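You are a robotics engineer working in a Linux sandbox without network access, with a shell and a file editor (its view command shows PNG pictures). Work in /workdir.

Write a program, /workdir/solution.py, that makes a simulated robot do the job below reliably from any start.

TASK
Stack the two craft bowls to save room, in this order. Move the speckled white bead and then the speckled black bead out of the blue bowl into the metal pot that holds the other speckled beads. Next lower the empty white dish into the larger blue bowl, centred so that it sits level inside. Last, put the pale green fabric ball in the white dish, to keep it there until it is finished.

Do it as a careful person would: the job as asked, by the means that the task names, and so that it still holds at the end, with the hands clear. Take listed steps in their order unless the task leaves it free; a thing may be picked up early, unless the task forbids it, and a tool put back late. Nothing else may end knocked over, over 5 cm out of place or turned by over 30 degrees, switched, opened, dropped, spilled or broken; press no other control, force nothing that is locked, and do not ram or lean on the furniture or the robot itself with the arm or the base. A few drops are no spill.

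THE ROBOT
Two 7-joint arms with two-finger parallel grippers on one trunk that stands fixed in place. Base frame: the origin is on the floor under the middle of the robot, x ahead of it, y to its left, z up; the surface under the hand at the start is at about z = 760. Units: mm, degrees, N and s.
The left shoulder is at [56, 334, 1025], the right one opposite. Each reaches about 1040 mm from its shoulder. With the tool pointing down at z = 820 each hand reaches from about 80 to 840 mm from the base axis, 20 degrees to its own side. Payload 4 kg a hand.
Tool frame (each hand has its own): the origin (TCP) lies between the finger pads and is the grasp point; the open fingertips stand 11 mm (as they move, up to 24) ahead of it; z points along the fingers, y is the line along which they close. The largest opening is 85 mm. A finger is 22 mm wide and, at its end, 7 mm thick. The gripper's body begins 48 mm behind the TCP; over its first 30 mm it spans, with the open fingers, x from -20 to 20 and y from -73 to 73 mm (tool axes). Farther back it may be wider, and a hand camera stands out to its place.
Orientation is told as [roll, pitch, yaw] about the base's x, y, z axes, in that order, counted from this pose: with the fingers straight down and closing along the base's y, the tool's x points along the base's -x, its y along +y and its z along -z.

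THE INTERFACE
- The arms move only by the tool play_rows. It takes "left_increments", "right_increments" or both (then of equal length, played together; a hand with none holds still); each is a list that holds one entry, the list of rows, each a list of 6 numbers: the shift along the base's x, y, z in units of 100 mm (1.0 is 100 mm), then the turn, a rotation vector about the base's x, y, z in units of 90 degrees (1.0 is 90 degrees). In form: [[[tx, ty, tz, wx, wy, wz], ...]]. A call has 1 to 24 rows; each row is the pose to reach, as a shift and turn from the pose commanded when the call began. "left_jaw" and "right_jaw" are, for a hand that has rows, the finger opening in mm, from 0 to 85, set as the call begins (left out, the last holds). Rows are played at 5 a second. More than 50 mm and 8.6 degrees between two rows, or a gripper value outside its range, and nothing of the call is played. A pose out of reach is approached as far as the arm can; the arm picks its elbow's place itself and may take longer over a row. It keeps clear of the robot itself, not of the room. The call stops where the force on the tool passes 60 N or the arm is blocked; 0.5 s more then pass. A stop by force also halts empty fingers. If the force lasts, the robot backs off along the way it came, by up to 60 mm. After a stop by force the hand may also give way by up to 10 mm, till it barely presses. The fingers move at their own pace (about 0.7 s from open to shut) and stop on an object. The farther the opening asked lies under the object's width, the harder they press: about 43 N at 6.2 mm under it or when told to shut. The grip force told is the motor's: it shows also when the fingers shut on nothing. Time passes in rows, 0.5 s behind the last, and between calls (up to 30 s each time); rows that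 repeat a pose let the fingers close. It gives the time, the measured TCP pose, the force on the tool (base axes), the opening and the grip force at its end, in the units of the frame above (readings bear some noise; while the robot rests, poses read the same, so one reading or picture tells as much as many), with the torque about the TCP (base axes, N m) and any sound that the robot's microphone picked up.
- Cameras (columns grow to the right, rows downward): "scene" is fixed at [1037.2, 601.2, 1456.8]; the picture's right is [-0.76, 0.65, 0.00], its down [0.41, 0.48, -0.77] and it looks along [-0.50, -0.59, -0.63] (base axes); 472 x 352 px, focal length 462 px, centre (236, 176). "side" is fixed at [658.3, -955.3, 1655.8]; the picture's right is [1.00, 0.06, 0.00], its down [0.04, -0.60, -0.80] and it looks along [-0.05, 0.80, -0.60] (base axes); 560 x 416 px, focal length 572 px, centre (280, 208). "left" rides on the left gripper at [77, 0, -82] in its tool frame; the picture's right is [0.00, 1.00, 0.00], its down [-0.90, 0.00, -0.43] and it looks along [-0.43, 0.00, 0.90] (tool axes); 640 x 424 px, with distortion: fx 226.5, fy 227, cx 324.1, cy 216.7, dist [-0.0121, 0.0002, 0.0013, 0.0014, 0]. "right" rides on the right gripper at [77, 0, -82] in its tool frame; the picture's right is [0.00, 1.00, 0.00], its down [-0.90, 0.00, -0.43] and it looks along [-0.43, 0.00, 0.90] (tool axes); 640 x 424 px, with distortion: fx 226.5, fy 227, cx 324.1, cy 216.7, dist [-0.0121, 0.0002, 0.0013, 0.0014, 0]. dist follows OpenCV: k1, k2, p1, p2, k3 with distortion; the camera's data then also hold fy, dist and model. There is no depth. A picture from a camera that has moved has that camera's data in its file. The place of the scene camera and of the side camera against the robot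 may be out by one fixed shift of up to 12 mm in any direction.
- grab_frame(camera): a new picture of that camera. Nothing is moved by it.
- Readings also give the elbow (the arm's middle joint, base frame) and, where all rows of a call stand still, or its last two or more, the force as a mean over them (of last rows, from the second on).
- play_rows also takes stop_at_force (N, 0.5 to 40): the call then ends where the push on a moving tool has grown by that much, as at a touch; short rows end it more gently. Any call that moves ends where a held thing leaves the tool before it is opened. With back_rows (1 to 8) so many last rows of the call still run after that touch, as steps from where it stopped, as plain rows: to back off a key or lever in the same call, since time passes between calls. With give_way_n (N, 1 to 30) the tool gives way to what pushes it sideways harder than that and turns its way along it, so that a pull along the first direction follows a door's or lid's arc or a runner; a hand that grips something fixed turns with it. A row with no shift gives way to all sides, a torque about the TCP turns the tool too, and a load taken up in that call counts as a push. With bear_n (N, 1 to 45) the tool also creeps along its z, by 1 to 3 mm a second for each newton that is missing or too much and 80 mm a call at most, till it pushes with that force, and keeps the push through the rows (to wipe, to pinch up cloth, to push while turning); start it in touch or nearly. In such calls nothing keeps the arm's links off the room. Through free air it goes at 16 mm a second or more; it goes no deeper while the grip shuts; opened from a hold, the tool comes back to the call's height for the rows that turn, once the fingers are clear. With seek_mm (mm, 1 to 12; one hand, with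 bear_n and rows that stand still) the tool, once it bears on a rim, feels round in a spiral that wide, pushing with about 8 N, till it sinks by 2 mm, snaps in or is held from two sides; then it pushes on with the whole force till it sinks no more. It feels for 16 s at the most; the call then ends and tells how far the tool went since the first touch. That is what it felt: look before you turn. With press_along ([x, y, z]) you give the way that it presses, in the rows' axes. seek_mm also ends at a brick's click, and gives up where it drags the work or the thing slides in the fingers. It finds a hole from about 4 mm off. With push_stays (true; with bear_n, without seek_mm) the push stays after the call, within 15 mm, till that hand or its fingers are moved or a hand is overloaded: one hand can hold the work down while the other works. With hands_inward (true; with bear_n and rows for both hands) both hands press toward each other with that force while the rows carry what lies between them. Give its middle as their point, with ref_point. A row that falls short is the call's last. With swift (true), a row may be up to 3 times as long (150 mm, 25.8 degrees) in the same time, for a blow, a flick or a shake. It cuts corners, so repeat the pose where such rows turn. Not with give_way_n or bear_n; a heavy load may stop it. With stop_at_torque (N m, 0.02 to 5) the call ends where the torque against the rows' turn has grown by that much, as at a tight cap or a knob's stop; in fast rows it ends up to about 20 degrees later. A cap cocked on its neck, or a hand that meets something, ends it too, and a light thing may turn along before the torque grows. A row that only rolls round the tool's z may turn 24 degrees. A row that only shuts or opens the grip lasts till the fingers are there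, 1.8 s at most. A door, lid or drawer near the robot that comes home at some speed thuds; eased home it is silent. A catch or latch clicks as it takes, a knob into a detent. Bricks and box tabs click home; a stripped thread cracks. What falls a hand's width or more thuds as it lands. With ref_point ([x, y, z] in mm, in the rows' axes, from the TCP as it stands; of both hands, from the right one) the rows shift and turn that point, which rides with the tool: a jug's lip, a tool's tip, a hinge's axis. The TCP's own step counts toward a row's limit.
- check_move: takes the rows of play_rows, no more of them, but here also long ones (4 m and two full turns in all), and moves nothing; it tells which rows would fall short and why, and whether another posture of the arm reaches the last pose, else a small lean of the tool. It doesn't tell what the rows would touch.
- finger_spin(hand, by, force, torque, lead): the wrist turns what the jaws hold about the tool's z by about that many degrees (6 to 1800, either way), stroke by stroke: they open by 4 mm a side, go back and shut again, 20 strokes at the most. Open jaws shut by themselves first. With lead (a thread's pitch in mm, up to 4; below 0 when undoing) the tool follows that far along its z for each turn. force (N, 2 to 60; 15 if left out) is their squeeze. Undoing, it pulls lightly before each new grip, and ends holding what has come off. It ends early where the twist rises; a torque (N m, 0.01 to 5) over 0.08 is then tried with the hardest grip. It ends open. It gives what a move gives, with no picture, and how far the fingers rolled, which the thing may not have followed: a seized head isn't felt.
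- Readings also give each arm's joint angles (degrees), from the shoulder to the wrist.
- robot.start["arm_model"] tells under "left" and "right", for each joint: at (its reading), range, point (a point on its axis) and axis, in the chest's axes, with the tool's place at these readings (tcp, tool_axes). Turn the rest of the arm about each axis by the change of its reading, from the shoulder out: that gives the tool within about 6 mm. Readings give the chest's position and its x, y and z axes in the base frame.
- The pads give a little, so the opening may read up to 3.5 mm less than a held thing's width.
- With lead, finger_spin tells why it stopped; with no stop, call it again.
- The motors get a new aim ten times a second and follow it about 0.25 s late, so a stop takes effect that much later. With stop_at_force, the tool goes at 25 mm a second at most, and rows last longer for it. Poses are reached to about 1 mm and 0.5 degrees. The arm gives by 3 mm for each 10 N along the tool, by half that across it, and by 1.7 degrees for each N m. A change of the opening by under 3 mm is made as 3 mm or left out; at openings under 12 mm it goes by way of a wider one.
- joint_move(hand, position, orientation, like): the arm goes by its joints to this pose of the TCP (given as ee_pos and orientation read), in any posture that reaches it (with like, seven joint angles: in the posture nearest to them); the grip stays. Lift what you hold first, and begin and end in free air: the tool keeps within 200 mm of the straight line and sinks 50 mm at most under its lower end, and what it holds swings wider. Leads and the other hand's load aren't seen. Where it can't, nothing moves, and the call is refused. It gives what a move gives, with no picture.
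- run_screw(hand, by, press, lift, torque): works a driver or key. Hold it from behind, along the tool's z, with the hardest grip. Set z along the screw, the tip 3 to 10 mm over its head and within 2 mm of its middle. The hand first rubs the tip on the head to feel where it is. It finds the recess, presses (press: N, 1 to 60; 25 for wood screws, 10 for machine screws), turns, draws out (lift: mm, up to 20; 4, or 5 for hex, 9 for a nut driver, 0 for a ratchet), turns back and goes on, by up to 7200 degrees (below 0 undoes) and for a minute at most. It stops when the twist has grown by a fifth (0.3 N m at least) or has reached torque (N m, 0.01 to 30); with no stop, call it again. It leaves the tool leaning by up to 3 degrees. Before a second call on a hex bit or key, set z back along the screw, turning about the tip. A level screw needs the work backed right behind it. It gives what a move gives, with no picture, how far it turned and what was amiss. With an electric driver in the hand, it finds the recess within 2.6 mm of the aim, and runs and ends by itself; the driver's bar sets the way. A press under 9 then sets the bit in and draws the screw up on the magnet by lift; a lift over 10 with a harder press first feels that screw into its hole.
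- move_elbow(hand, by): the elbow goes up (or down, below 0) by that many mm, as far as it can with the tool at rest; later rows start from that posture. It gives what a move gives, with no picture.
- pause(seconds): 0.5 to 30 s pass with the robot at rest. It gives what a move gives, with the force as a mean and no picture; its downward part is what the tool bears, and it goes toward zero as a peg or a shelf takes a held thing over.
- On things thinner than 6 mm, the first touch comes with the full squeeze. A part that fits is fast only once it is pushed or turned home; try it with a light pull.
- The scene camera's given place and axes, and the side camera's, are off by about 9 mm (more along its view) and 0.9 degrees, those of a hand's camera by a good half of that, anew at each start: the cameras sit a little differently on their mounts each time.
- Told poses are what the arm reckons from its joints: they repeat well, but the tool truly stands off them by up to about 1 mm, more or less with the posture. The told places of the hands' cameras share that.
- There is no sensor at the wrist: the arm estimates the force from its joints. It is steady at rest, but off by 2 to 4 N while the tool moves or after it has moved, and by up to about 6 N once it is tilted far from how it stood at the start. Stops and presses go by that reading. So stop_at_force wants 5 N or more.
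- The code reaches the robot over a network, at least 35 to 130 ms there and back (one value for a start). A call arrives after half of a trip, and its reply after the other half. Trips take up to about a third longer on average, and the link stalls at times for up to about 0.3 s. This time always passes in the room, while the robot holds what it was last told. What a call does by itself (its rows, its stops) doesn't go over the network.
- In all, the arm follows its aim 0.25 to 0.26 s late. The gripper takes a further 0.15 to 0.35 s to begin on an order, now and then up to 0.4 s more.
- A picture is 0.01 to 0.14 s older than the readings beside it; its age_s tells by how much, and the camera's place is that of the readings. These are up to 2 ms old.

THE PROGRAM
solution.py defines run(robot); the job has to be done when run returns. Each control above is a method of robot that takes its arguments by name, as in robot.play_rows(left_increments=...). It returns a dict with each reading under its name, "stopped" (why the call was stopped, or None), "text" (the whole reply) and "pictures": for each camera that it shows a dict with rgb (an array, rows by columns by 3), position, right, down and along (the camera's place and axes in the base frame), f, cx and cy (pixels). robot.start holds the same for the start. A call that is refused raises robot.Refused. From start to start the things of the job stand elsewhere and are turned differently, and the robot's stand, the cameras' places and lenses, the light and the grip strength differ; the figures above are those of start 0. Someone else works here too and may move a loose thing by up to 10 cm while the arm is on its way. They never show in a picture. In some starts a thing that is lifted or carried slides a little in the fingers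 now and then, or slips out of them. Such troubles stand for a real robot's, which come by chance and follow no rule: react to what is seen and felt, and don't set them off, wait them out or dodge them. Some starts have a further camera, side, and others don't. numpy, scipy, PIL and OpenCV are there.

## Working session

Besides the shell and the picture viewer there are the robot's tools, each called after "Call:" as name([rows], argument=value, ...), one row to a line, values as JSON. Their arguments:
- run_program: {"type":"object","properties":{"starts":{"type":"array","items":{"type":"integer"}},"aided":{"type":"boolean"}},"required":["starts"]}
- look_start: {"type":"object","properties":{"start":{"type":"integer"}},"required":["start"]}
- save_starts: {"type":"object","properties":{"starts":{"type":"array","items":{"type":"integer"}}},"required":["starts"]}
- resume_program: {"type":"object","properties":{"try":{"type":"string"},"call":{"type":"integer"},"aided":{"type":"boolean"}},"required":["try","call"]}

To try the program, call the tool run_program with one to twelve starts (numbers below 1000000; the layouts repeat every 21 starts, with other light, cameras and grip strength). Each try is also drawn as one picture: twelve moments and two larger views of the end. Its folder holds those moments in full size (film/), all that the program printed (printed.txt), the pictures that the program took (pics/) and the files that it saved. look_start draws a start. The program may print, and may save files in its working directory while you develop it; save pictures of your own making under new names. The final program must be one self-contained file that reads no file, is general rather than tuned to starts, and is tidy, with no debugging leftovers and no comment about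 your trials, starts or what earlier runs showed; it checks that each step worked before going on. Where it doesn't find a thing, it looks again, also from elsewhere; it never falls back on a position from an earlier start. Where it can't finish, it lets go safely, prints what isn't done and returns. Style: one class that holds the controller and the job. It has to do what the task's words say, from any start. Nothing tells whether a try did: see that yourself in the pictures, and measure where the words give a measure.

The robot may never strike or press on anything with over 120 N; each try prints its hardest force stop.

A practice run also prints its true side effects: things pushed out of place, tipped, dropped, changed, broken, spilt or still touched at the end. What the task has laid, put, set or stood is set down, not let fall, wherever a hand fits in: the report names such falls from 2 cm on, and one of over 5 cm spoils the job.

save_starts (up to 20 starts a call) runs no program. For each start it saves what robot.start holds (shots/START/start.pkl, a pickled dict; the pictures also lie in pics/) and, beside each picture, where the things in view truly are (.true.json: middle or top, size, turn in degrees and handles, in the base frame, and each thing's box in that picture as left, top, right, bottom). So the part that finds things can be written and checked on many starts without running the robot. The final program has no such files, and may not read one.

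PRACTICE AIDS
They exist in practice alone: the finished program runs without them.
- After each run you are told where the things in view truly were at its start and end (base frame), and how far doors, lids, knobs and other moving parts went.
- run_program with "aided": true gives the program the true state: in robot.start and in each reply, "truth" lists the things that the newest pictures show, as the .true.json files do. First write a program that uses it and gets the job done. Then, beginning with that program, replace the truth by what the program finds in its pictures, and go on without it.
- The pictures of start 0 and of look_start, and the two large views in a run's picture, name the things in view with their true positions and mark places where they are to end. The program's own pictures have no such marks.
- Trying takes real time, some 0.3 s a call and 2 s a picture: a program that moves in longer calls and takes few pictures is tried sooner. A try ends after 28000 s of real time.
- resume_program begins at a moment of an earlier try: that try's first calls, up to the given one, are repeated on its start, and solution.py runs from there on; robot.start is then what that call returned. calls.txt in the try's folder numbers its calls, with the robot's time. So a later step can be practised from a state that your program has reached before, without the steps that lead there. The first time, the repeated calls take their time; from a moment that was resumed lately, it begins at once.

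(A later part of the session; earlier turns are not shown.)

View /workdir/dev/m1.png

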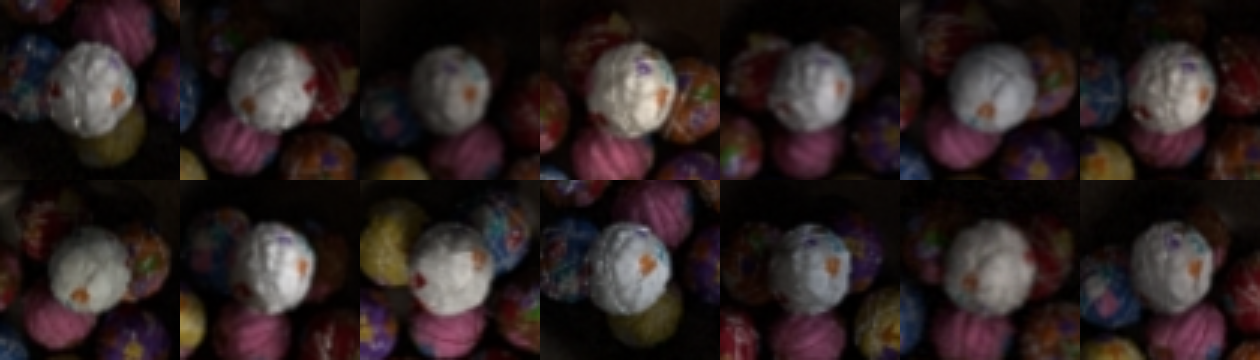

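```bash
cd /workdir; wc -l dev/main.py; cat -n dev/main.py | sed -n 1,420p
```

```text
874 dev/main.py
     1	"""Stack the craft bowls: beads into the pot, dish into the bowl, ball into the dish.
     2	
     3	Everything is found with the hand cameras. Each step looks where its thing is, moves it
     4	if it is not yet in its place, and looks again; so a slip or a thing that someone has
     5	moved only costs another round. Lengths are in mm, angles in degrees, base frame.
     6	"""
     7	from types import SimpleNamespace
     8	
     9	import cv2
    10	import numpy as np
    11	from scipy.ndimage import gaussian_filter1d
    12	from scipy.optimize import least_squares
    13	from scipy.spatial.transform import Rotation
    14	
    15	
    16	class BowlStacker:
    17	    """The controller of both arms, their cameras, and the job."""
    18	
    19	    TABLE = 760.0
    20	    MAT = 766.0
    21	    CLEAR = 845.0       # fingertips and loads travel above this height
    22	    ROUNDS = 7          # looks and moves that one step may take
    23	    SIDE = {"left": 1, "right": -1}
    24	    STRETCH = (370.0, 705.0)    # easy distances between shoulder and wrist
    25	
    26	    # Colours are bounds on log shades, with lightness counted from the picture's median.
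    27	    # Vessels: lightness, blueness and greenness of the inner wall.
    28	    VESSELS = {
    29	        "bowl": SimpleNamespace(radius=61.5, height=43.0, low=(-1.2, 0.08, 0.0), high=(3, 1, 0.2)),
    30	        "dish": SimpleNamespace(radius=49.8, height=30.5, low=(-0.1, -0.25, -0.08), high=(3, 0.25, 0.08)),
    31	        "pot": SimpleNamespace(radius=56.7, height=60.0, low=(-5, -1, -0.5), high=(-0.4, 0.15, 0.2)),
    32	    }
    33	    DISH_WALL = np.array([[49.8, 0], [45, 15], [35, 26], [25, 30.5]])   # radius, and depth under the rim
    34	    # Spheres: lightness of the darker parts, blueness, greenness, and speckle (spread of blueness).
    35	    # At rest the centre is `lift` above the ground; the fingertips grip `past` beyond the centre.
    36	    SPHERES = {
    37	        "white bead": SimpleNamespace(radius=12.5, lift=12.5, past=7.5, squeeze=16,
    38	                                      low=(-0.2, -0.22, -0.06, 0.05), high=(3, 0.18, 0.05, 0.2)),
    39	        "black bead": SimpleNamespace(radius=12.5, lift=12.5, past=7.5, squeeze=16,
    40	                                      low=(-3, -0.3, -0.12, 0.13), high=(0.0, 0.35, 0.02, 1)),
    41	        "ball": SimpleNamespace(radius=17.3, lift=12.7, past=4.5, squeeze=22,
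    42	                                low=(-0.5, -0.42, 0.11, 0.0), high=(3, -0.03, 0.26, 0.1)),
    43	    }
    44	
    45	    def __init__(self, robot):
    46	        self.robot = robot
    47	        self.reading = robot.start
    48	        self.aim = {hand: self.measured(hand) for hand in self.SIDE}
    49	        self.mount = {hand: np.zeros(6) for hand in self.SIDE}
    50	        self.calibrated = set()
    51	        self.known = {}         # where each thing was last seen or let go
    52	        self.delivered = set()  # spheres that were last let go inside their vessel
    53	        self.load = None
    54	
    55	    # ---------------------------------------------------------------- geometry
    56	
    57	    @staticmethod
    58	    def turn(vector):
    59	        return Rotation.from_rotvec(vector, degrees=True).as_matrix()
    60	
    61	    @staticmethod
    62	    def heading(angle):
    63	        return np.array([np.cos(np.radians(angle)), np.sin(np.radians(angle)), 0.0])
    64	
    65	    @staticmethod
    66	    def apart(a, b):
    67	        """Horizontal distance."""
    68	        return np.linalg.norm(np.subtract(a, b)[..., :2], axis=-1)
    69	
    70	    @staticmethod
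    71	    def tilt_of(normal):
    72	        """The turn that takes the vertical into a normal."""
    73	        return np.cross([0, 0, 1], normal) * np.degrees(1 / np.sinc(np.arccos(min(normal[2], 1)) / np.pi))
    74	
    75	    def spokes(self, count):
    76	        return np.array([self.heading(360 * i / count) for i in range(count)])
    77	
    78	    @staticmethod
    79	    def grid(centre, reach, step, heights):
    80	        steps = np.arange(-reach, reach + step / 2, step)
    81	        return np.stack(np.meshgrid(centre[0] + steps, centre[1] + steps, heights), -1).reshape(-1, 3)
    82	
    83	    def peaks(self, points, scores, spacing, count):
    84	        """Indices of the best scores, no two of them nearer than the spacing."""
    85	        best, left = [], np.ones(len(points), bool)
    86	        while len(best) < count and left.any():
    87	            best.append(np.where(left, scores, -np.inf).argmax())
    88	            left &= self.apart(points, points[best[-1]]) > spacing
    89	        return best
    90	
    91	    # ----------------------------------------------------------------- the arms
    92	
    93	    def measured(self, hand):
    94	        told = Rotation.from_euler("xyz", self.reading[f"{hand}_orientation"], degrees=True)
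    95	        return np.array(self.reading[f"{hand}_ee_pos"]), told.as_matrix() @ np.diag([-1.0, 1, -1])
    96	
    97	    def width(self, hand):
    98	        return self.reading[f"{hand}_width"]
    99	
   100	    def attitude(self, facing, lean=(0, 0)):
   101	        """Fingers down with the camera on the side `facing`, then leant by a horizontal vector."""
   102	        return self.turn([lean[1], -lean[0], 0]) @ self.turn([0, 0, facing]) @ np.diag([1.0, -1, -1])
   103	
   104	    def shoulder(self, hand):
   105	        return np.array([56.0, 334.0 * self.SIDE[hand], 1025.0])
   106	
   107	    def stretch(self, hand, position, rotation):
   108	        return np.linalg.norm(position - 325 * rotation[:, 2] - self.shoulder(hand))
   109	
   110	    def pose(self, hand, point, offset, facing=None, lean=(0, 0, 0)):
   111	        """The pose that has a point at this offset in the tool, leant outward as far as the reach needs."""
   112	        away = point - self.shoulder(hand)
   113	        azimuth = np.degrees(np.arctan2(away[1], away[0]))
   114	        for more in range(0, 56, 2):
   115	            rotation = self.attitude(azimuth if facing is None else facing, self.heading(azimuth) * more + lean)
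   116	            position = point - rotation @ offset
   117	            if self.stretch(hand, position, rotation) < self.STRETCH[1]:
   118	                break
   119	        return position, rotation
   120	
   121	    def move(self, hand, position, rotation=None, jaw=None, step=35, rest=1, touch=None, strict=True):
   122	        """Go straight to a pose, or with `touch` until that force is met; give the way that is left."""
   123	        start, before = self.aim[hand]
   124	        rotation = before if rotation is None else rotation
   125	        shift = position - start
   126	        twist = Rotation.from_matrix(rotation @ before.T).as_rotvec(degrees=True)
   127	        count = int(np.clip(np.ceil(max(np.linalg.norm(shift) / step, np.linalg.norm(twist) / 8)), 1, 21))
   128	        parts = [(i + 1) / count for i in range(count)] + [1.0] * rest
   129	        order = {f"{hand}_increments": [[(np.r_[shift / 100, twist / 90] * part).tolist() for part in parts]]}
   130	        if jaw is not None:
   131	            order[f"{hand}_jaw"] = jaw
   132	        if touch:
   133	            order["stop_at_force"] = touch
   134	        self.reading = self.robot.play_rows(**order)
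   135	
   136	        reached = self.measured(hand)
   137	        left = np.linalg.norm(reached[0] - position)
   138	        askew = np.degrees(Rotation.from_matrix(reached[1] @ rotation.T).magnitude())
   139	        stopped = self.reading["stopped"] or ""
   140	        self.aim[hand] = reached if stopped or left > 3 or askew > 2 else (np.array(position), rotation)
   141	        if self.load and self.load.hand == hand and (
   142	                "left the tool" in stopped or self.width(hand) < self.load.least):
   143	            self.known[self.load.kind] = reached[0] + reached[1] @ self.load.offset
   144	            kind, self.load = self.load.kind, None
   145	            raise RuntimeError(f"the {kind} slipped out of the fingers")
   146	        if strict and "as much as was asked" not in stopped and (left > 6 or askew > 4):
   147	            raise RuntimeError(f"the {hand} arm fell short ({stopped or 'no stop'})")
   148	        return left
   149	
   150	    def shift(self, hand, by, **options):
   151	        return self.move(hand, self.aim[hand][0] + by, **options)
   152	
   153	    def set_jaw(self, hand, opening):
   154	        self.shift(hand, 0, jaw=opening, rest=3)
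   155	
   156	    def rise(self, hand):
   157	        """Draw the fingers back along themselves until they are above everything."""
   158	        position, rotation = self.aim[hand]
   159	        missing = self.CLEAR + 25 - position[2]
   160	        if missing > 1:
   161	            self.shift(hand, rotation[:, 2] * missing / rotation[2, 2], step=15, strict=False)
   162	
   163	    def home(self, hand):
   164	        return np.array([400.0, 330.0 * self.SIDE[hand], 1080.0])
   165	
   166	    def park(self, hand):
   167	        self.rise(hand)
   168	        self.move(hand, self.home(hand), self.attitude(0), strict=False)
   169	
   170	    def unfold(self, hand):
   171	        """Bring an arm to its home with the elbow up and the wrist in the middle of its range."""
   172	        self.reading = self.robot.joint_move(
   173	            hand=hand, position=self.home(hand).tolist(), orientation=[0, 0, 180], like=[0, 10, 0, 85, 0, 85, 0])
   174	        self.aim[hand] = self.measured(hand)
   175	
   176	    # --------------------------------------------------------------- the gripper
   177	
   178	    @staticmethod
   179	    def tip(opening):
   180	        """How far the fingertips stand ahead of the TCP."""
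   181	        return np.sqrt(57.15 ** 2 - (opening / 2 - 5) ** 2) - 32.1
   182	
   183	    def finger(self, opening):
   184	        """Sections of a finger from the palm to its tip: z, half its breadth, its inner and outer y."""
   185	        half, tip = opening / 2, self.tip(opening)
   186	        return np.array([[-70, 22, 0, 73], [-48, 20, 0, 66], [tip - 45, 17, half, half + 27],
   187	                         [tip - 36, 12, half, half + 10], [tip, 11, half, half + 7]])
   188	
   189	    def obstacles(self, but=None):
   190	        """Points on the things whose places are known."""
   191	        points = [np.zeros((1, 3))]
   192	        for kind, centre in self.known.items():
   193	            if kind == but:
   194	                continue
   195	            if kind in self.SPHERES:
   196	                points.append(centre + self.spokes(12) * self.SPHERES[kind].radius)
   197	                continue
   198	            vessel = self.VESSELS[kind]
   199	            for depth in (0, 0.25, 0.5, 0.7):
   200	                radius = vessel.radius * (1 - 0.6 * depth ** 2)
   201	                points.append(centre + self.spokes(48) * radius - [0, 0, depth * vessel.height])
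   202	            if kind == "pot":
   203	                points.append(centre + self.spokes(48) * 78)    # the bail may lie on any side
   204	        return np.concatenate(points)
   205	
   206	    def room(self, position, rotation, opening, points):
   207	        """The gap between the gripper at a pose and the nearest of the points; below 0 they overlap."""
   208	        x, y, z = ((points - position) @ rotation).T
   209	        sections = self.finger(opening)
   210	        breadth, inner, outer = (np.interp(z, sections[:, 0], sections[:, i]) for i in (1, 2, 3))
   211	        return np.max([abs(x) - breadth, inner - abs(y), abs(y) - outer, z - sections[-1, 0]], 0).min()
   212	
   213	    def grip(self, hand, kind, offset, squeeze, least, most):
   214	        """Shut the fingers on a thing and check that they have it."""
   215	        opening = self.width(hand)
   216	        self.set_jaw(hand, squeeze)
   217	        if not least < self.width(hand) < most:
   218	            self.set_jaw(hand, opening)
   219	            raise RuntimeError(f"the fingers missed the {kind}")
   220	        self.load = SimpleNamespace(hand=hand, kind=kind, offset=np.array(offset), least=least,
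   221	                                    origin=self.aim[hand])
   222	
   223	    def let_go(self, gap):
   224	        hand, load = self.load.hand, self.load
   225	        self.known[load.kind] = self.aim[hand][0] + self.aim[hand][1] @ load.offset
   226	        self.load = None
   227	        self.set_jaw(hand, self.width(hand) + gap)
   228	        self.shift(hand, -30 * self.aim[hand][1][:, 2], step=6, strict=False)
   229	        self.rise(hand)
   230	
   231	    def reach_down(self, hand, position, rotation):
   232	        """Feel the way to a grasp; a touch well short of it means that something is in the way."""
   233	        self.move(hand, position - 55 * rotation[:, 2] / -rotation[2, 2], rotation, rest=0)
   234	        left = self.move(hand, position, touch=8)
   235	        if left > 8:
   236	            raise RuntimeError("something is in the way of the fingers")
   237	        if self.reading["stopped"]:
   238	            self.shift(hand, [0, 0, 2])
   239	
   240	    # --------------------------------------------------------------- the cameras
   241	
   242	    def look(self, hand):
   243	        """Take a picture and work out its shades, its edge directions and what the hand hides."""
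   244	        picture = self.robot.grab_frame(camera=hand)["pictures"][hand]
   245	        rgb = picture["rgb"].astype(np.float32)
   246	        view = SimpleNamespace(hand=hand, picture=picture, rgb=rgb, free=np.ones(rgb.shape[:2], np.float32))
   247	        position, rotation = self.measured(hand)
   248	        sections = self.finger(self.width(hand))
   249	        for side in (-1, 1):
   250	            for part in zip(sections, sections[1:]):
   251	                corners = [[x, side * y, z] for z, half, *ys in part for x in (-half, half) for y in ys]
   252	                self.hide(view, position + corners @ rotation.T)
   253	        view.log = np.log(cv2.GaussianBlur(rgb, (0, 0), 0.8) + 12)
   254	        view.shade = view.log @ np.float32([[1 / 3, 1 / 3, 1 / 3], [-1, 0, 1], [-0.5, 1, -0.5]]).T
   255	        view.shade[..., 0] -= np.median(view.shade[view.free > 0, 0])
   256	        slope = cv2.Sobel(view.shade, cv2.CV_32F, 1, 0) + 1j * cv2.Sobel(view.shade, cv2.CV_32F, 0, 1)
   257	        slope *= np.float32([1, 2, 4]) / 8      # hue counts more than lightness, which shadows change
   258	        grain = (slope ** 2).sum(-1) / ((abs(slope) ** 2).sum(-1) + 0.06 ** 2)
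   259	        view.grain = np.dstack([grain.real, grain.imag]).astype(np.float32)
   260	        return view
   261	
   262	    def hide(self, view, points):
   263	        hull = cv2.convexHull(self.project(view, points).round().astype(np.int32))
   264	        cv2.fillConvexPoly(view.free, hull, 0)
   265	        cv2.polylines(view.free, [hull], True, 0, 7)
   266	
   267	    def look_at(self, hand, point, offset, facing=None, lean=(0, 0, 0)):
   268	        jaw = None if self.load else 85
   269	        self.move(hand, *self.pose(hand, point, offset, facing, lean), jaw=jaw, rest=2, strict=False)
   270	        return self.look(hand)
   271	
   272	    def camera(self, view, mount=None):
   273	        """The camera's place and axes: those told, corrected by the shift and turn of its mount."""
   274	        mount = self.mount[view.hand] if mount is None else mount
   275	        told = np.column_stack([view.picture[axis] for axis in ("right", "down", "along")])
   276	        return view.picture["position"] + told @ mount[:3], told @ self.turn(mount[3:])
   277	
   278	    def project(self, view, points):
   279	        origin, axes = self.camera(view)
   280	        picture = view.picture
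   281	        local = ((points - origin) @ axes).astype(np.float32)
   282	        x, y = (np.clip(local[..., i] / np.maximum(local[..., 2], 1e-6), -3, 3) for i in (0, 1))
   283	        k1, k2, p1, p2 = map(float, picture["dist"][:4])
   284	        rr = x * x + y * y
   285	        gain = 1 + k1 * rr + k2 * rr * rr
   286	        return np.stack([picture["f"] * (x * gain + 2 * p1 * x * y + p2 * (rr + 2 * x * x)) + picture["cx"],
   287	                         picture["fy"] * (y * gain + p1 * (rr + 2 * y * y) + 2 * p2 * x * y) + picture["cy"]], -1)
   288	
   289	    @staticmethod
   290	    def sample(image, pixels):
   291	        flat = pixels.reshape(-1, 2).astype(np.float32)
   292	        block = np.pad(flat, ((0, 512 - len(flat) % 512), (0, 0))).reshape(-1, 512, 2)
   293	        values = cv2.remap(image, block, None, cv2.INTER_LINEAR).reshape(-1, *image.shape[2:])
   294	        return values[:len(flat)].reshape(*pixels.shape[:-1], *image.shape[2:])
   295	
   296	    def visible(self, view, pixels):
   297	        return self.sample(view.free, pixels) > 0.99
   298	
   299	    def agreement(self, view, outlines):
   300	        """How well the picture's edges run along each closed outline, from -1 to 1."""
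   301	        along = (np.roll(outlines, 1, 1) - np.roll(outlines, -1, 1)) @ np.array([1, 1j])
   302	        grain = self.sample(view.grain, outlines) @ np.array([1, 1j])
   303	        seen = self.visible(view, outlines)
   304	        agree = -(grain * np.exp(-2j * np.angle(along))).real
   305	        return (agree * seen).sum(1) / np.maximum(seen.sum(1), 0.65 * outlines.shape[1])
   306	
   307	    # ------------------------------------------------------------ seeing vessels
   308	
   309	    @staticmethod
   310	    def mark(kind, colour):
   311	        """A measure of colour that falls where one leaves the vessel over its rim."""
   312	        if kind == "bowl":
   313	            return colour[..., 2] - colour[..., 0]
   314	        return colour.min(-1) if kind == "dish" else -colour[..., 2]
   315	
   316	    def rim_guesses(self, view, kind, centres):
   317	        """The centres round which the vessel's mark falls off in a circle of about its size."""
   318	        radius = self.VESSELS[kind].radius
   319	        inner, outer = (self.project(view, centres[:, None] + self.spokes(24) * r) for r in (radius - 6, radius + 7))
   320	        seen = self.visible(view, inner) & self.visible(view, outer)
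   321	        mark = self.mark(kind, view.log)
   322	        falls = np.tanh((self.sample(mark, inner) - self.sample(mark, outer)) / 0.4)
   323	        scores = (falls * seen).sum(1) / np.maximum(seen.sum(1), 16)
   324	        return [centres[i] for i in self.peaks(centres, scores, 30, 5) if scores[i] > 0.2]
   325	
   326	    def rim_rays(self, view, kind, centre, tilt, span):
   327	        """Rays, in the camera's axes, to the sharpest edge on each spoke of a rim."""
   328	        spokes = self.spokes(120) @ self.turn(tilt).T
   329	        radii = self.VESSELS[kind].radius + np.arange(-span, span + 0.1, 0.2)
   330	        pixels = self.project(view, centre + spokes[:, None] * radii[:, None])
   331	        profiles = self.mark(kind, self.sample(view.rgb, pixels))
   332	        edge = gaussian_filter1d(profiles, 3, axis=1, order=1, mode="nearest").argmin(1)
   333	        origin, axes = self.camera(view)
   334	        return ((centre + spokes * radii[edge, None] - origin) @ axes)[self.visible(view, pixels).all(1)]
   335	
   336	    def rim_misses(self, view, rays, kind, centre, tilt, mount):
   337	        origin, axes = self.camera(view, mount)
   338	        normal, ways = self.turn(tilt)[:, 2], rays @ axes.T
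   339	        hits = origin + ways * ((centre - origin) @ normal / (ways @ normal))[:, None]
   340	        return np.linalg.norm(hits - centre, axis=1) - self.VESSELS[kind].radius
   341	
   342	    def fit_rim(self, views, kind, centre, tilt=(0, 0, 0), tilts=False, mounts=False, rises=30.0):
   343	        """Fit a rim's centre to its edges in the views; if asked, also its tilt or the camera's mount."""
   344	        hand = views[0].hand
   345	        state = np.r_[centre, tilt, self.mount[hand]].astype(float)
   346	        prior = np.r_[centre, tilt, np.zeros(6)]
   347	        spread = np.r_[30, 30, rises, [10] * 3, [6] * 3, [0.6] * 3]
   348	        loose = np.r_[[True] * 3, tilts, tilts, False, [mounts] * 6]
   349	
   350	        def misses(values):
   351	            state[loose] = values
   352	            return [self.rim_misses(view, some, kind, state[:3], state[3:6], state[6:])
   353	                    for view, some in zip(views, rays)]
   354	
   355	        def cost(values):
   356	            miss = np.concatenate(misses(values)) * 6 / span
   357	            return np.r_[np.sign(miss) * np.sqrt(np.log1p(miss ** 2)), ((state - prior) / spread)[loose]]
   358	
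   359	        for span in (16 if mounts else 10, 5, 2.5):
   360	            rays = [self.rim_rays(view, kind, state[:3], state[3:6], span) for view in views]
   361	            if min(map(len, rays)) < 20:
   362	                return None
   363	            left = misses(least_squares(cost, state[loose], max_nfev=40).x)
   364	            self.mount[hand] = state[6:].copy()
   365	        return SimpleNamespace(centre=state[:3], tilt=state[3:6], seen=min(map(len, rays)) / 120,
   366	                               match=min(np.mean(abs(miss) < 0.8) for miss in left))
   367	
   368	    def has_colour(self, view, kind, centre, tilt):
   369	        vessel = self.VESSELS[kind]
   370	        wall = self.project(view, centre + self.spokes(48) @ self.turn(tilt).T * 0.9 * vessel.radius)
   371	        seen = self.visible(view, wall)
   372	        if seen.sum() < 12:
   373	            return False
   374	        shade = np.median(self.sample(view.shade, wall)[seen], 0)
   375	        return np.all((vessel.low < shade) & (shade < vessel.high))
   376	
   377	    def ring_scores(self, views, kind, centres, lies=np.eye(3)):
   378	        """How well the pictures bear out a rim at each of these centres and attitudes."""
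   379	        ring = self.spokes(40) * (self.VESSELS[kind].radius - 0.5)
   380	        rings = centres[:, None] + ring @ np.swapaxes(lies, -1, -2)
   381	        return np.mean([self.agreement(view, self.project(view, rings)) for view in views], 0)
   382	
   383	    def spot_vessel(self, views, kind, around, reach):
   384	        """The rim of this kind that lies nearest to a place, or None."""
   385	        level = self.TABLE + self.VESSELS[kind].height + (6 if kind == "dish" else 0)
   386	        leeway = 11 if views[0].hand in self.calibrated else 25
   387	        rims = []
   388	        for guess in self.rim_guesses(views[0], kind, self.grid(around, reach, 5, [level])):
   389	            rim = self.fit_rim(views, kind, guess, tilts=kind == "dish" and len(views) > 1)
   390	            if (rim and rim.match > 0.62 and rim.seen > 0.38 and abs(rim.centre[2] - level) < leeway
   391	                    and self.has_colour(views[0], kind, rim.centre, rim.tilt)):
   392	                rims.append(rim)
   393	        return min(rims, key=lambda rim: self.apart(rim.centre, around), default=None)
   394	
   395	    def whiteness(self, view, points):
   396	        """0 for white, even in shade; below that for what is coloured or dark."""
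   397	        shade = self.sample(view.shade, self.project(view, points))
   398	        return -abs(shade[..., 1] + 0.05) - 2 * abs(shade[..., 2]) - np.maximum(-shade[..., 0] - 0.3, 0)
   399	
   400	    def white_patches(self, view, centres):
   401	        """The centres at which something of the dish's size is whiter than what surrounds it."""
   402	        inner, outer = (self.whiteness(view, centres[:, None] + self.spokes(16) * radius) for radius in (20, 62))
   403	        scores = (inner.mean(1) - np.quantile(outer, 0.75, axis=1)) * self.visible(view, self.project(view, centres))
   404	        return [centres[i] for i in self.peaks(centres, scores, 40, 3) if scores[i] > 0.08]
   405	
   406	    def spot_tilted_dish(self, pair, around, reach):
   407	        """The rim of a dish that leans on something or is perched on it, or None."""
   408	        dice, eye = np.random.default_rng(0), self.camera(pair[0])[0]
   409	        for guess in self.white_patches(pair[0], self.grid(around, reach, 5, [self.TABLE + 35])):
   410	            poses = dice.uniform(-1, 1, (40000, 5)) * [24, 24, 30, 60, 60]      # shift, gap to the table, tilt
   411	            for spread in (4, 2, 1, 0.5, 0):
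   412	                tilts = np.c_[poses[:, 3:], np.zeros(len(poses))]
   413	                lies, slant = self.turn(tilts), np.radians(np.linalg.norm(tilts, axis=1))
   414	                resting = (self.DISH_WALL @ [np.sin(slant), np.cos(slant)]).max(0)
   415	                centres = np.c_[guess[:2] + poses[:, :2], self.TABLE + resting + np.maximum(poses[:, 2], 0)]
   416	                open_to_view = lies[..., 2] @ (eye - guess) > 0.18 * np.linalg.norm(eye - guess)
   417	                scores = self.ring_scores(pair, "dish", centres, lies) * open_to_view
   418	                order = np.argsort(-scores)
   419	                poses = np.repeat(poses[order[:60]], 60, 0) + dice.normal(0, spread, (3600, 5)) * [1, 1, 1, 2, 2]
   420	            best = order[0]
```

```bash
cd /workdir; cat -n dev/main.py | sed -n 420,900p
```

```text
   420	            best = order[0]
   421	            inside = centres[best] + self.spokes(24) @ lies[best].T * 38
   422	            if scores[best] > 0.68 and np.median(self.whiteness(pair[0], inside)) > -0.32:
   423	                return SimpleNamespace(centre=centres[best], tilt=tilts[best], match=scores[best])
   424	        return None
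   425	
   426	    def still_there(self, view, kind, tilt=(0, 0, 0), leeway=7, least=0.38):
   427	        """Whether a picture shows a rim about where this vessel is known to be."""
   428	        centres = self.grid(self.known[kind], leeway, 1, self.known[kind][2] + np.array([-2, 0, 2]))
   429	        return self.ring_scores([view], kind, centres, self.turn(tilt)).max() > least
   430	
   431	    def holds_beads(self, view, pot):
   432	        """Whether several round things of a bead's size lie in a pot."""
   433	        centres = self.grid(pot, 40, 1.5, [self.TABLE + 17])
   434	        scores = self.roundness(view, centres, self.SPHERES["white bead"].radius)
   435	        return scores[self.peaks(centres, scores, 20, 3)].mean() > 0.35
   436	
   437	    # ------------------------------------------------------------ seeing spheres
   438	
   439	    def circles(self, view, centres, radii, count):
   440	        """Pixels on circles round the centres that face the camera."""
   441	        origin, axes = self.camera(view)
   442	        across = np.cross(centres - origin, axes[:, 1])
   443	        plane = np.stack([across, np.cross(centres - origin, across)], 1)
   444	        plane /= np.linalg.norm(plane, axis=2, keepdims=True)
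   445	        offsets = np.concatenate([self.spokes(count)[:, :2] * radius for radius in radii])
   446	        return self.project(view, centres[:, None] + offsets @ plane)
   447	
   448	    def roundness(self, view, centres, radius):
   449	        return self.agreement(view, self.circles(view, centres, [radius], 28))
   450	
   451	    def relief(self, pair, centres, radius):
   452	        """How much better two views agree on a sphere's top than on a flat print under it."""
   453	        dome = np.concatenate([self.spokes(count) * r for count, r in ((5, 0.2), (11, 0.45), (17, 0.7))])
   454	        dome[:, 2] = np.sqrt(1 - (dome ** 2).sum(1))
   455	        top = centres[:, None] + dome * radius
   456	        origin = self.camera(pair[0])[0]
   457	        floor = origin + (top - origin) * (centres[:, None, 2:] - radius - origin[2]) / (top[..., 2:] - origin[2])
   458	
   459	        def pattern(view, points):
   460	            colour = self.sample(view.log, self.project(view, points))
   461	            colour -= colour.mean(1, keepdims=True)
   462	            return colour / np.sqrt((colour ** 2).mean((1, 2), keepdims=True) + 0.03 ** 2)
   463	
   464	        first = pattern(pair[0], top)
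   465	        raised, flat = (((first - pattern(pair[1], points)) ** 2).mean((1, 2)) + 0.1 for points in (top, floor))
   466	        return np.clip(np.log(flat / raised), -1, 1) - np.maximum(raised - 0.35, 0)
   467	
   468	    def off_colour(self, pair, kind, centres):
   469	        """How far the colours at each centre lie outside those of the sphere."""
   470	        sphere = self.SPHERES[kind]
   471	        radii = sphere.radius * np.array([0.35, 0.75])
   472	        shades = np.hstack([self.sample(view.shade, self.circles(view, centres, radii, 12)) for view in pair])
   473	        ordered = np.sort(shades, 1)
   474	        looks = np.column_stack([ordered[:, 10, 0], ordered[:, 24, 1:], shades[..., 1].std(1)])
   475	        return (abs(looks - np.clip(looks, sphere.low, sphere.high)) / [1.0, 0.4, 0.15, 0.2]).sum(1)
   476	
   477	    def sphere_scores(self, pair, kind, centres):
   478	        radius = self.SPHERES[kind].radius
   479	        return (np.mean([self.roundness(view, centres, radius) for view in pair], 0)
   480	                + 0.3 * self.relief(pair, centres, radius) - self.off_colour(pair, kind, centres))
   481	
   482	    def resting_places(self, kind, around, reach):
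   483	        """Where the sphere's centre can be: on the table or the mat, in the bowl or dish, on the pot's heap."""
   484	        lift = self.SPHERES[kind].lift
   485	        places = self.grid(around, reach, 3, [self.TABLE + lift, self.MAT + lift])
   486	        for vessel, radius, depths in (("bowl", 36, [35.5]), ("dish", 30, [25.5]), ("pot", 39, [42.5, 36.5])):
   487	            if vessel in self.known:
   488	                rim = self.known[vessel]
   489	                inside = self.grid(rim, radius, 3, rim[2] + lift - np.array(depths))
   490	                places = np.concatenate([places[self.apart(places, rim) > self.VESSELS[vessel].radius], inside])
   491	        return places[self.apart(places, around) < 1.5 * reach]
   492	
   493	    def spot_sphere(self, pair, kind, centres):
   494	        """The best sphere of this kind in two views, among these centres, or None."""
   495	        for view in pair:
   496	            centres = centres[self.visible(view, self.project(view, centres))]
   497	        if kind == "black bead" and "white bead" in self.known:
   498	            centres = centres[self.apart(centres, self.known["white bead"]) > 16]
   499	        centres = centres[self.off_colour(pair, kind, centres) < 0.15]
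   500	        best = None
   501	        for i in self.peaks(centres, self.sphere_scores(pair, kind, centres), 12, 5):
   502	            near = self.grid(centres[i], 3, 1, np.unique(centres[self.apart(centres, centres[i]) < 7, 2]))
   503	            scores = self.sphere_scores(pair, kind, near)
   504	            if scores.max() > (best.match if best else 0.65):
   505	                best = SimpleNamespace(centre=near[scores.argmax()], match=scores.max())
   506	        return best
   507	
   508	    def clutter(self, pair, around):
   509	        """Points on whatever stands up from the table or the mat, found where two views agree on it."""
   510	        heights = self.TABLE + np.arange(-6, 76, 3)
   511	        points = self.grid(around, 72, 1.5, heights).reshape(97, 97, -1, 3)
   512	        first, second = (self.project(view, points) for view in pair)
   513	        change = self.sample(pair[0].log, first) - self.sample(pair[1].log, second)
   514	        cost = cv2.blur(((change - np.median(change, (0, 1, 2))) ** 2).sum(-1), (5, 5))
   515	        seen = (self.visible(pair[0], first) & self.visible(pair[1], second)).all(-1)
   516	        raised = seen & (cost[..., heights < self.MAT + 4].min(-1) > 4 * cost.min(-1) + 0.01)
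   517	        return points[raised, cost.argmin(-1)[raised]]
   518	
   519	    # ------------------------------------------------------------------- finding
   520	
   521	    def lookouts(self, hand, kind, also):
   522	        """Places to look at: where the thing last was, the likely ones, then the table within reach."""
   523	        places = [self.known[name] for name in (kind, *also) if name in self.known]
   524	        for rows in ((320, 40), (-200,)):
   525	            table = [np.array([x, y * self.SIDE[hand], 0]) for x in (550, 730, 900) for y in rows]
   526	            table = [place for place in table if self.apart(place, self.shoulder(hand)) < 930]
   527	            start = places[0] if places else np.array([550, 0, 0])
   528	            places += sorted(table, key=lambda place: self.apart(place, start))
   529	        return places
   530	
   531	    def note_vessels(self, pair, place):
   532	        """Bring the places of the vessels in view up to date; forget one that has gone from under the hand."""
   533	        for kind in self.VESSELS:
   534	            last = self.known.get(kind)
   535	            if kind != "pot":
   536	                rim = self.spot_vessel(pair, kind, place, 200)
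   537	            elif last is not None and self.apart(last, place) < 300:
   538	                rim = self.spot_vessel(pair, kind, last, 110)   # one farther off would be the other pot
   539	            else:
   540	                continue
   541	            if rim:
   542	                self.known[kind] = rim.centre
   543	            elif last is not None and self.apart(last, place) < 70:
   544	                del self.known[kind]
   545	
   546	    def spot(self, pair, kind, place):
   547	        if kind in self.SPHERES:
   548	            self.note_vessels(pair, place)
   549	            return self.spot_sphere(pair, kind, self.resting_places(kind, place, 190))
   550	        rim = self.spot_vessel(pair, kind, place, 300)
   551	        if rim is None and kind == "dish":
   552	            return self.spot_tilted_dish(pair, place, 140)
   553	        if rim and kind == "pot" and self.apart(rim.centre, place) < 40:
   554	            return rim if self.holds_beads(pair[0], rim.centre) else None
   555	        return rim
   556	
   557	    def search(self, hand, kind, also=()):
   558	        """Look for a thing, from place to place, until it has been measured from right above; or give None."""
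   559	        for distance in (135, 200):
   560	            for place in self.lookouts(hand, kind, also):
   561	                for _ in range(3):
   562	                    place = np.r_[place[:2], self.TABLE + 30]
   563	                    pair = [self.look_at(hand, place, (50, side, distance)) for side in (-28, 28)]
   564	                    thing = self.spot(pair, kind, place)
   565	                    if thing is None:
   566	                        break
   567	                    if self.apart(thing.centre, place) < 40:
   568	                        self.known[kind], thing.pair = thing.centre, pair
   569	                        return thing
   570	                    place = thing.centre
   571	        return None
   572	
   573	    def find(self, hand, kind, also=()):
   574	        thing = self.search(hand, kind, also)
   575	        if thing is None:
   576	            raise LookupError(f"the {kind} is nowhere to be seen")
   577	        return thing
   578	
   579	    def calibrate(self, hand):
   580	        """Find how the camera sits on its mount, from views of the bowl's rim from several sides."""
   581	        if hand in self.calibrated:
   582	            return
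   583	        stations = [(0, 25, (-20, 0, 150)), (0, 32, (10, 0, 85)), (60, 0, (67, 30, 85)),
   584	                    (-20, 0, (77, -50, 155)), (-85, 0, (67, 0, 85)), (0, 25, (-20, 0, 150))]
   585	        bowl = np.r_[self.find(hand, "bowl").centre[:2], self.TABLE + self.VESSELS["bowl"].height]
   586	        views = [self.look_at(hand, bowl, offset, facing * self.SIDE[hand], (lean, 0, 0))
   587	                 for facing, lean, offset in stations]
   588	        rim = self.fit_rim(views, "bowl", bowl, mounts=True, rises=0.5)
   589	        if rim is None or rim.match < 0.6:
   590	            self.mount[hand] = np.zeros(6)
   591	            raise RuntimeError("the views of the bowl do not agree")
   592	        self.known["bowl"] = rim.centre
   593	        self.calibrated.add(hand)
   594	
   595	    # ----------------------------------------------------------- beads and ball
   596	
   597	    def surroundings(self, kind, thing):
   598	        """Points that the fingers must keep off round a sphere: known things, clutter and the ground."""
   599	        sphere = self.SPHERES[kind]
   600	        clutter = self.clutter(thing.pair, thing.centre)
   601	        clutter = clutter[self.apart(clutter, thing.centre) > sphere.radius + 10]
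   602	        for name, vessel in self.VESSELS.items():
   603	            if name in self.known:
   604	                clutter = clutter[self.apart(clutter, self.known[name]) > vessel.radius + 5]
   605	        ground = self.grid(thing.centre, 40, 4, [thing.centre[2] - sphere.lift])
   606	        return np.concatenate([self.obstacles(but=kind), clutter + [0, 0, 3], ground])
   607	
   608	    def best_grasp(self, hand, centre, offset, opening, points):
   609	        """The attitude for gripping a sphere that has most room and the most upright hand."""
   610	        def merit(choice):
   611	            position, rotation = self.pose(hand, centre, offset, *choice)
   612	            slant = np.degrees(np.arccos(-rotation[2, 2]))
   613	            room = min(self.room(position, rotation, opening, points), 5)
   614	            cramped = self.stretch(hand, position, rotation) < self.STRETCH[0]
   615	            uneven = abs(rotation[2, 1])    # one fingertip lower than the other
   616	            return room - 0.2 * slant - 4 * uneven - 0.005 * abs(choice[0]) - 99 * cramped
   617	
   618	        leans = [np.zeros(3), *self.spokes(8) * 10, *self.spokes(8) * 20]
   619	        choices = [(facing * self.SIDE[hand], lean) for facing in range(-90, 76, 15) for lean in leans]
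   620	        return self.pose(hand, centre, offset, *max(choices, key=merit))[1]
   621	
   622	    def pick_sphere(self, hand, kind, thing):
   623	        """Grip a sphere, after a last close look, and lift it."""
   624	        sphere, centre = self.SPHERES[kind], thing.centre
   625	        opening = 2 * sphere.radius + 13
   626	        offset = np.array([0, 0, self.tip(sphere.squeeze) - sphere.past])
   627	        rotation = self.best_grasp(hand, centre, offset, opening, self.surroundings(kind, thing))
   628	        pair = []
   629	        for side in (35, 0):
   630	            stand = offset + [18, side, 70 / -rotation[2, 2]]
   631	            self.move(hand, centre - rotation @ stand, rotation, jaw=opening, rest=2, strict=False)
   632	            pair.append(self.look(hand))
   633	        again = self.spot_sphere(pair, kind, self.resting_places(kind, centre, 6))
   634	        if again is None:
   635	            raise RuntimeError(f"the {kind} is no longer where it was")
   636	
   637	        self.reach_down(hand, again.centre - rotation @ offset, rotation)
   638	        self.grip(hand, kind, offset, sphere.squeeze, sphere.squeeze + 1.2, 2 * sphere.radius + 2)
   639	        self.delivered.discard(kind)
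   640	        self.shift(hand, [0, 0, self.CLEAR + sphere.radius - centre[2]], step=15)
   641	
   642	    def hover(self, hand, vessel):
   643	        """Carry the held sphere over a vessel until that is seen right under it."""
   644	        for _ in range(4):
   645	            believed = self.known[vessel] if vessel in self.known else self.find(hand, vessel).centre
   646	            above = np.r_[believed[:2], self.CLEAR + self.SPHERES[self.load.kind].radius]
   647	            self.move(hand, *self.pose(hand, above, self.load.offset), step=25, rest=2)
   648	            rim = self.spot_vessel([self.look(hand)], vessel, believed, 30)
   649	            if rim is None:
   650	                self.find(hand, vessel)
   651	                continue
   652	            self.known[vessel] = np.r_[rim.centre[:2], believed[2]]     # one view tells height poorly
   653	            if self.apart(rim.centre, believed) < 10:
   654	                return
   655	        raise RuntimeError(f"the {vessel} is not seen under the hand")
   656	
   657	    def bead_spot(self, hand):
   658	        """A place on the heap in the pot with room for the fingers, away from a bead put there before."""
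   659	        pot, rotation = self.known["pot"], self.aim[hand][1]
   660	        rim = pot + self.spokes(72) * self.VESSELS["pot"].radius
   661	        others = [self.known[kind] for kind in self.delivered]
   662	
   663	        def merit(spot):
   664	            room = self.room(spot - rotation @ self.load.offset, rotation, 38, rim)
   665	            return min(room, 6) + min([28, *(self.apart(spot, bead) for bead in others)]) + 0.05 * room
   666	
   667	        return max(pot + self.spokes(16) * 16 - [0, 0, 19], key=merit)
   668	
   669	    def put_sphere(self, hand, vessel):
   670	        """Lower the held sphere into a vessel and let go; begin anew if the vessel has gone meanwhile."""
   671	        kind = self.load.kind
   672	        for second_try in (False, True):
   673	            self.hover(hand, vessel)
   674	            spot = self.bead_spot(hand) if vessel == "pot" else self.known[vessel] - [0, 0, 11]
   675	            position = spot - self.aim[hand][1] @ self.load.offset
   676	            self.move(hand, position + [0, 0, 45], step=15, rest=0)
   677	            if self.move(hand, position, touch=6) < 16 and (second_try or self.still_there(self.look(hand), vessel)):
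   678	                self.delivered.add(kind)
   679	                self.let_go(16)
   680	                return
   681	            self.rise(hand)
   682	        raise RuntimeError(f"the {kind} meets something too high up")
   683	
   684	    def lies_in(self, thing, vessel):
   685	        return vessel in self.known and self.apart(thing.centre, self.known[vessel]) < self.VESSELS[vessel].radius - 10
   686	
   687	    def move_bead(self, kind):
   688	        """One round for a bead; True once it lies in the pot."""
   689	        hand = "left"
   690	        self.calibrate(hand)
   691	        if "pot" not in self.known:
   692	            self.find(hand, "pot")
   693	        bead = self.search(hand, kind, also=("bowl", "pot"))
   694	        if bead is None:
   695	            if kind in self.delivered:
   696	                return True     # let go inside the pot and seen nowhere else: it lies deep in the heap
   697	            raise LookupError(f"the {kind} is nowhere to be seen")
   698	        if self.lies_in(bead, "pot"):
   699	            self.delivered.add(kind)
   700	            return True
   701	        if kind == "white bead":
   702	            neighbour = self.spot_sphere(bead.pair, "black bead", self.resting_places(kind, bead.centre, 45))
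   703	            if neighbour:
   704	                self.known["black bead"] = neighbour.centre
   705	        self.pick_sphere(hand, kind, bead)
   706	        self.put_sphere(hand, "pot")
   707	        return False
   708	
   709	    def move_ball(self):
   710	        """One round for the ball; True once it lies in the dish."""
   711	        hand = "right"
   712	        self.park("left")
   713	        self.calibrate(hand)
   714	        ball = self.find(hand, "ball")
   715	        if self.lies_in(ball, "dish"):
   716	            return True
   717	        self.pick_sphere(hand, "ball", ball)
   718	        self.put_sphere(hand, "dish")
   719	        return False
   720	
   721	    # ------------------------------------------------------------------ the dish
   722	
   723	    def pinch(self, centre, tilt, facing, way):
   724	        """The pose that pinches the dish's sloping wall, to the left of `facing` (way 1) or to its right (-1)."""
   725	        outward, lie = self.heading(facing + 90 * way), self.turn(tilt)
   726	        rotation = lie @ self.attitude(facing, -22 * outward)
   727	        return centre + lie @ outward * 48.2 + rotation[:, 2] * (12 - self.tip(3)), rotation
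   728	
   729	    def best_pinch(self, hand, centre, tilt, ways, points):
   730	        """The facing and way of the pinch that has most room, an easy reach and the most upright hand."""
   731	        def merit(choice):
   732	            position, rotation = self.pinch(centre, tilt, *choice)
   733	            stretch = self.stretch(hand, position + [0, 0, 50], rotation)
   734	            strain = abs(stretch - np.clip(stretch, *self.STRETCH))
   735	            slant = np.degrees(np.arccos(-rotation[2, 2]))
   736	            room = min(self.room(position, rotation, 18, points), 15)
   737	            return room - strain - 0.4 * slant - 0.04 * abs(choice[0] - 20) + 2 * choice[1]
   738	
   739	        return max(((facing, way) for facing in range(-90, 76, 10) for way in ways), key=merit)
   740	
   741	    def pick_dish(self, hand, rim):
   742	        """Pinch the dish's wall, after a last close look, and lift it."""
   743	        facing, way = self.best_pinch(hand, rim.centre, rim.tilt, (1, -1), self.obstacles(but="dish"))
   744	        position, rotation = self.pinch(rim.centre, rim.tilt, facing, way)
   745	        self.move(hand, rim.centre - rotation @ [45, -15 * way, 105], rotation, jaw=18, rest=2, strict=False)
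   746	        if not self.still_there(self.look(hand), "dish", rim.tilt, leeway=3, least=0.5):
   747	            raise RuntimeError("the dish is no longer where it was")
   748	
   749	        self.reach_down(hand, position, rotation)
   750	        self.grip(hand, "dish", (rim.centre - position) @ rotation, 0, 1.5, 12)
   751	        self.load.way, self.load.lie = way, rotation.T @ self.turn(rim.tilt)
   752	        self.load.gripped = self.load.offset, self.load.lie
   753	        self.shift(hand, [0, 0, 12], step=10, rest=0)
   754	        self.shift(hand, [0, 0, max(self.CLEAR + 14 - rim.centre[2], 30)], step=15, rest=2)
   755	
   756	    def look_past_dish(self, hand):
   757	        """Measure how far the dish has swung or slid in the fingers; give the view, with the dish hidden."""
   758	        view = self.look(hand)
   759	        position, rotation = self.aim[hand]
   760	        offset, lie = self.load.gripped
   761	        changes = np.mgrid[-14:15:2, -30:31:2, -4:14].reshape(3, -1).T     # two swings and a slide
   762	        swings, pads = self.turn(changes * [1, 1, 0]), np.array([0, 0, self.tip(3) - 6])
   763	        offsets = pads + swings @ (offset - pads) + changes * [0, 0, 1]
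   764	        centres, lies = position + offsets @ rotation.T, rotation @ swings @ lie
   765	        scores = self.ring_scores([view], "dish", centres, lies)
   766	        best = (scores - abs(changes) @ [0.006, 0.004, 0.012]).argmax()
   767	        if scores[best] < 0.33:
   768	            raise RuntimeError("the dish does not hang as it was gripped")
   769	        self.load.offset, self.load.lie = offsets[best], swings[best] @ lie
   770	        body = np.concatenate([self.spokes(24) * (radius + 1.5) - [0, 0, depth] for radius, depth in self.DISH_WALL])
   771	        self.hide(view, centres[best] + body @ lies[best].T)
   772	        return view
   773	
   774	    def carry_dish(self, hand, centre, facing, **options):
   775	        """Bring the held dish's rim, level, to this centre."""
   776	        rotation = self.attitude(facing, -22 * self.heading(facing + 90 * self.load.way))
   777	        rotation = self.turn(-self.tilt_of(rotation @ self.load.lie[:, 2])) @ rotation
   778	        return self.move(hand, centre - rotation @ self.load.offset, rotation, **options)
   779	
   780	    def hover_dish(self, hand):
   781	        """Carry the dish over the bowl until that is seen right under it; give the hand's facing."""
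   782	        for _ in range(4):
   783	            bowl = self.known["bowl"]
   784	            facing = self.best_pinch(hand, bowl, np.zeros(3), [self.load.way], self.obstacles(but="bowl"))[0]
   785	            self.carry_dish(hand, np.r_[bowl[:2], self.CLEAR + 26], facing, step=20, rest=2)
   786	            view = self.look_past_dish(hand)
   787	            rim = self.fit_rim([view], "bowl", bowl, rises=0.3)
   788	            if rim and rim.match > 0.6 and self.apart(rim.centre, bowl) < 5:
   789	                return facing
   790	            rim = self.spot_vessel([view], "bowl", bowl, 130)
   791	            if rim is None:
   792	                break
   793	            self.known["bowl"] = np.r_[rim.centre[:2], bowl[2]]
   794	        raise RuntimeError("the bowl is not seen under the dish")
   795	
   796	    def lower_dish(self, hand):
   797	        """Lower the held dish into the bowl and let go; begin anew if the bowl has gone meanwhile."""
   798	        self.known.pop("dish")
   799	        self.look_past_dish(hand)
   800	        for second_try in (False, True):
   801	            facing = self.hover_dish(hand)
   802	            aside = -3 * self.heading(facing + 90 * self.load.way)      # leaves room for the outer finger
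   803	            seat = self.known["bowl"] + aside + [0, 0, 6]
   804	            self.carry_dish(hand, seat + [0, 0, 34], facing, step=15)
   805	            if (self.carry_dish(hand, seat, facing, touch=6) < 12
   806	                    and (second_try or self.still_there(self.look_past_dish(hand), "bowl"))):
   807	                self.let_go(3.5)
   808	                return
   809	            self.shift(hand, [0, 0, 60], step=15)
   810	        raise RuntimeError("the dish meets something too high up")
   811	
   812	    def move_dish(self):
   813	        """One round for the dish; True once it sits centred, level and deep in the bowl."""
   814	        hand = "left"
   815	        bowl = self.find(hand, "bowl")
   816	        dish = self.find(hand, "dish", also=("bowl",))
   817	        if (self.apart(dish.centre, bowl.centre) < 5 and np.linalg.norm(dish.tilt) < 6
   818	                and dish.centre[2] < bowl.centre[2]):
   819	            return True
   820	        self.pick_dish(hand, dish)
   821	        self.lower_dish(hand)
   822	        return False
   823	
   824	    # ------------------------------------------------------------------- the job
   825	
   826	    def recover(self):
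   827	        """Set down what is held where it was taken from, and draw the hands up."""
   828	        if self.load:
   829	            hand, (position, rotation) = self.load.hand, self.load.origin
   830	            try:
   831	                self.shift(hand, [0, 0, max(position[2] + 80 - self.aim[hand][0][2], 0)], strict=False)
   832	                self.move(hand, position + [0, 0, 80], rotation, step=20, strict=False)
   833	                self.move(hand, position, touch=6, strict=False)
   834	                self.let_go(14)
   835	            except RuntimeError as trouble:
   836	                print(f"While setting down: {trouble}.")
   837	        for hand in self.SIDE:
   838	            self.rise(hand)
   839	
   840	    def achieve(self, step):
   841	        """Repeat the rounds of a step until one of them finds it done."""
   842	        for _ in range(self.ROUNDS):
   843	            try:
   844	                if step():
   845	                    return True
   846	            except (RuntimeError, self.robot.Refused) as trouble:
   847	                print(f"Trying again: {trouble}.")
   848	                self.recover()
   849	            except LookupError as trouble:
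   850	                print(f"Giving up: {trouble}.")
   851	                self.recover()
   852	                break
   853	        return False
   854	
   855	    def make_ready(self):
   856	        self.unfold("right")
   857	        self.unfold("left")
   858	        return True
   859	
   860	    def run(self):
   861	        steps = [("bringing the arms into place", self.make_ready),
   862	                 ("the white bead into the pot", lambda: self.move_bead("white bead")),
   863	                 ("the black bead into the pot", lambda: self.move_bead("black bead")),
   864	                 ("the dish into the bowl", self.move_dish),
   865	                 ("the ball into the dish", self.move_ball)]
   866	        while steps and self.achieve(steps[0][1]):
   867	            steps.pop(0)
   868	        for hand in self.SIDE:
   869	            self.park(hand)
   870	        print("Not done: " + "; ".join(name for name, _ in steps) + "." if steps else "The job is done.")
   871	
   872	
   873	def run(robot):
   874	    BowlStacker(robot).run()
```

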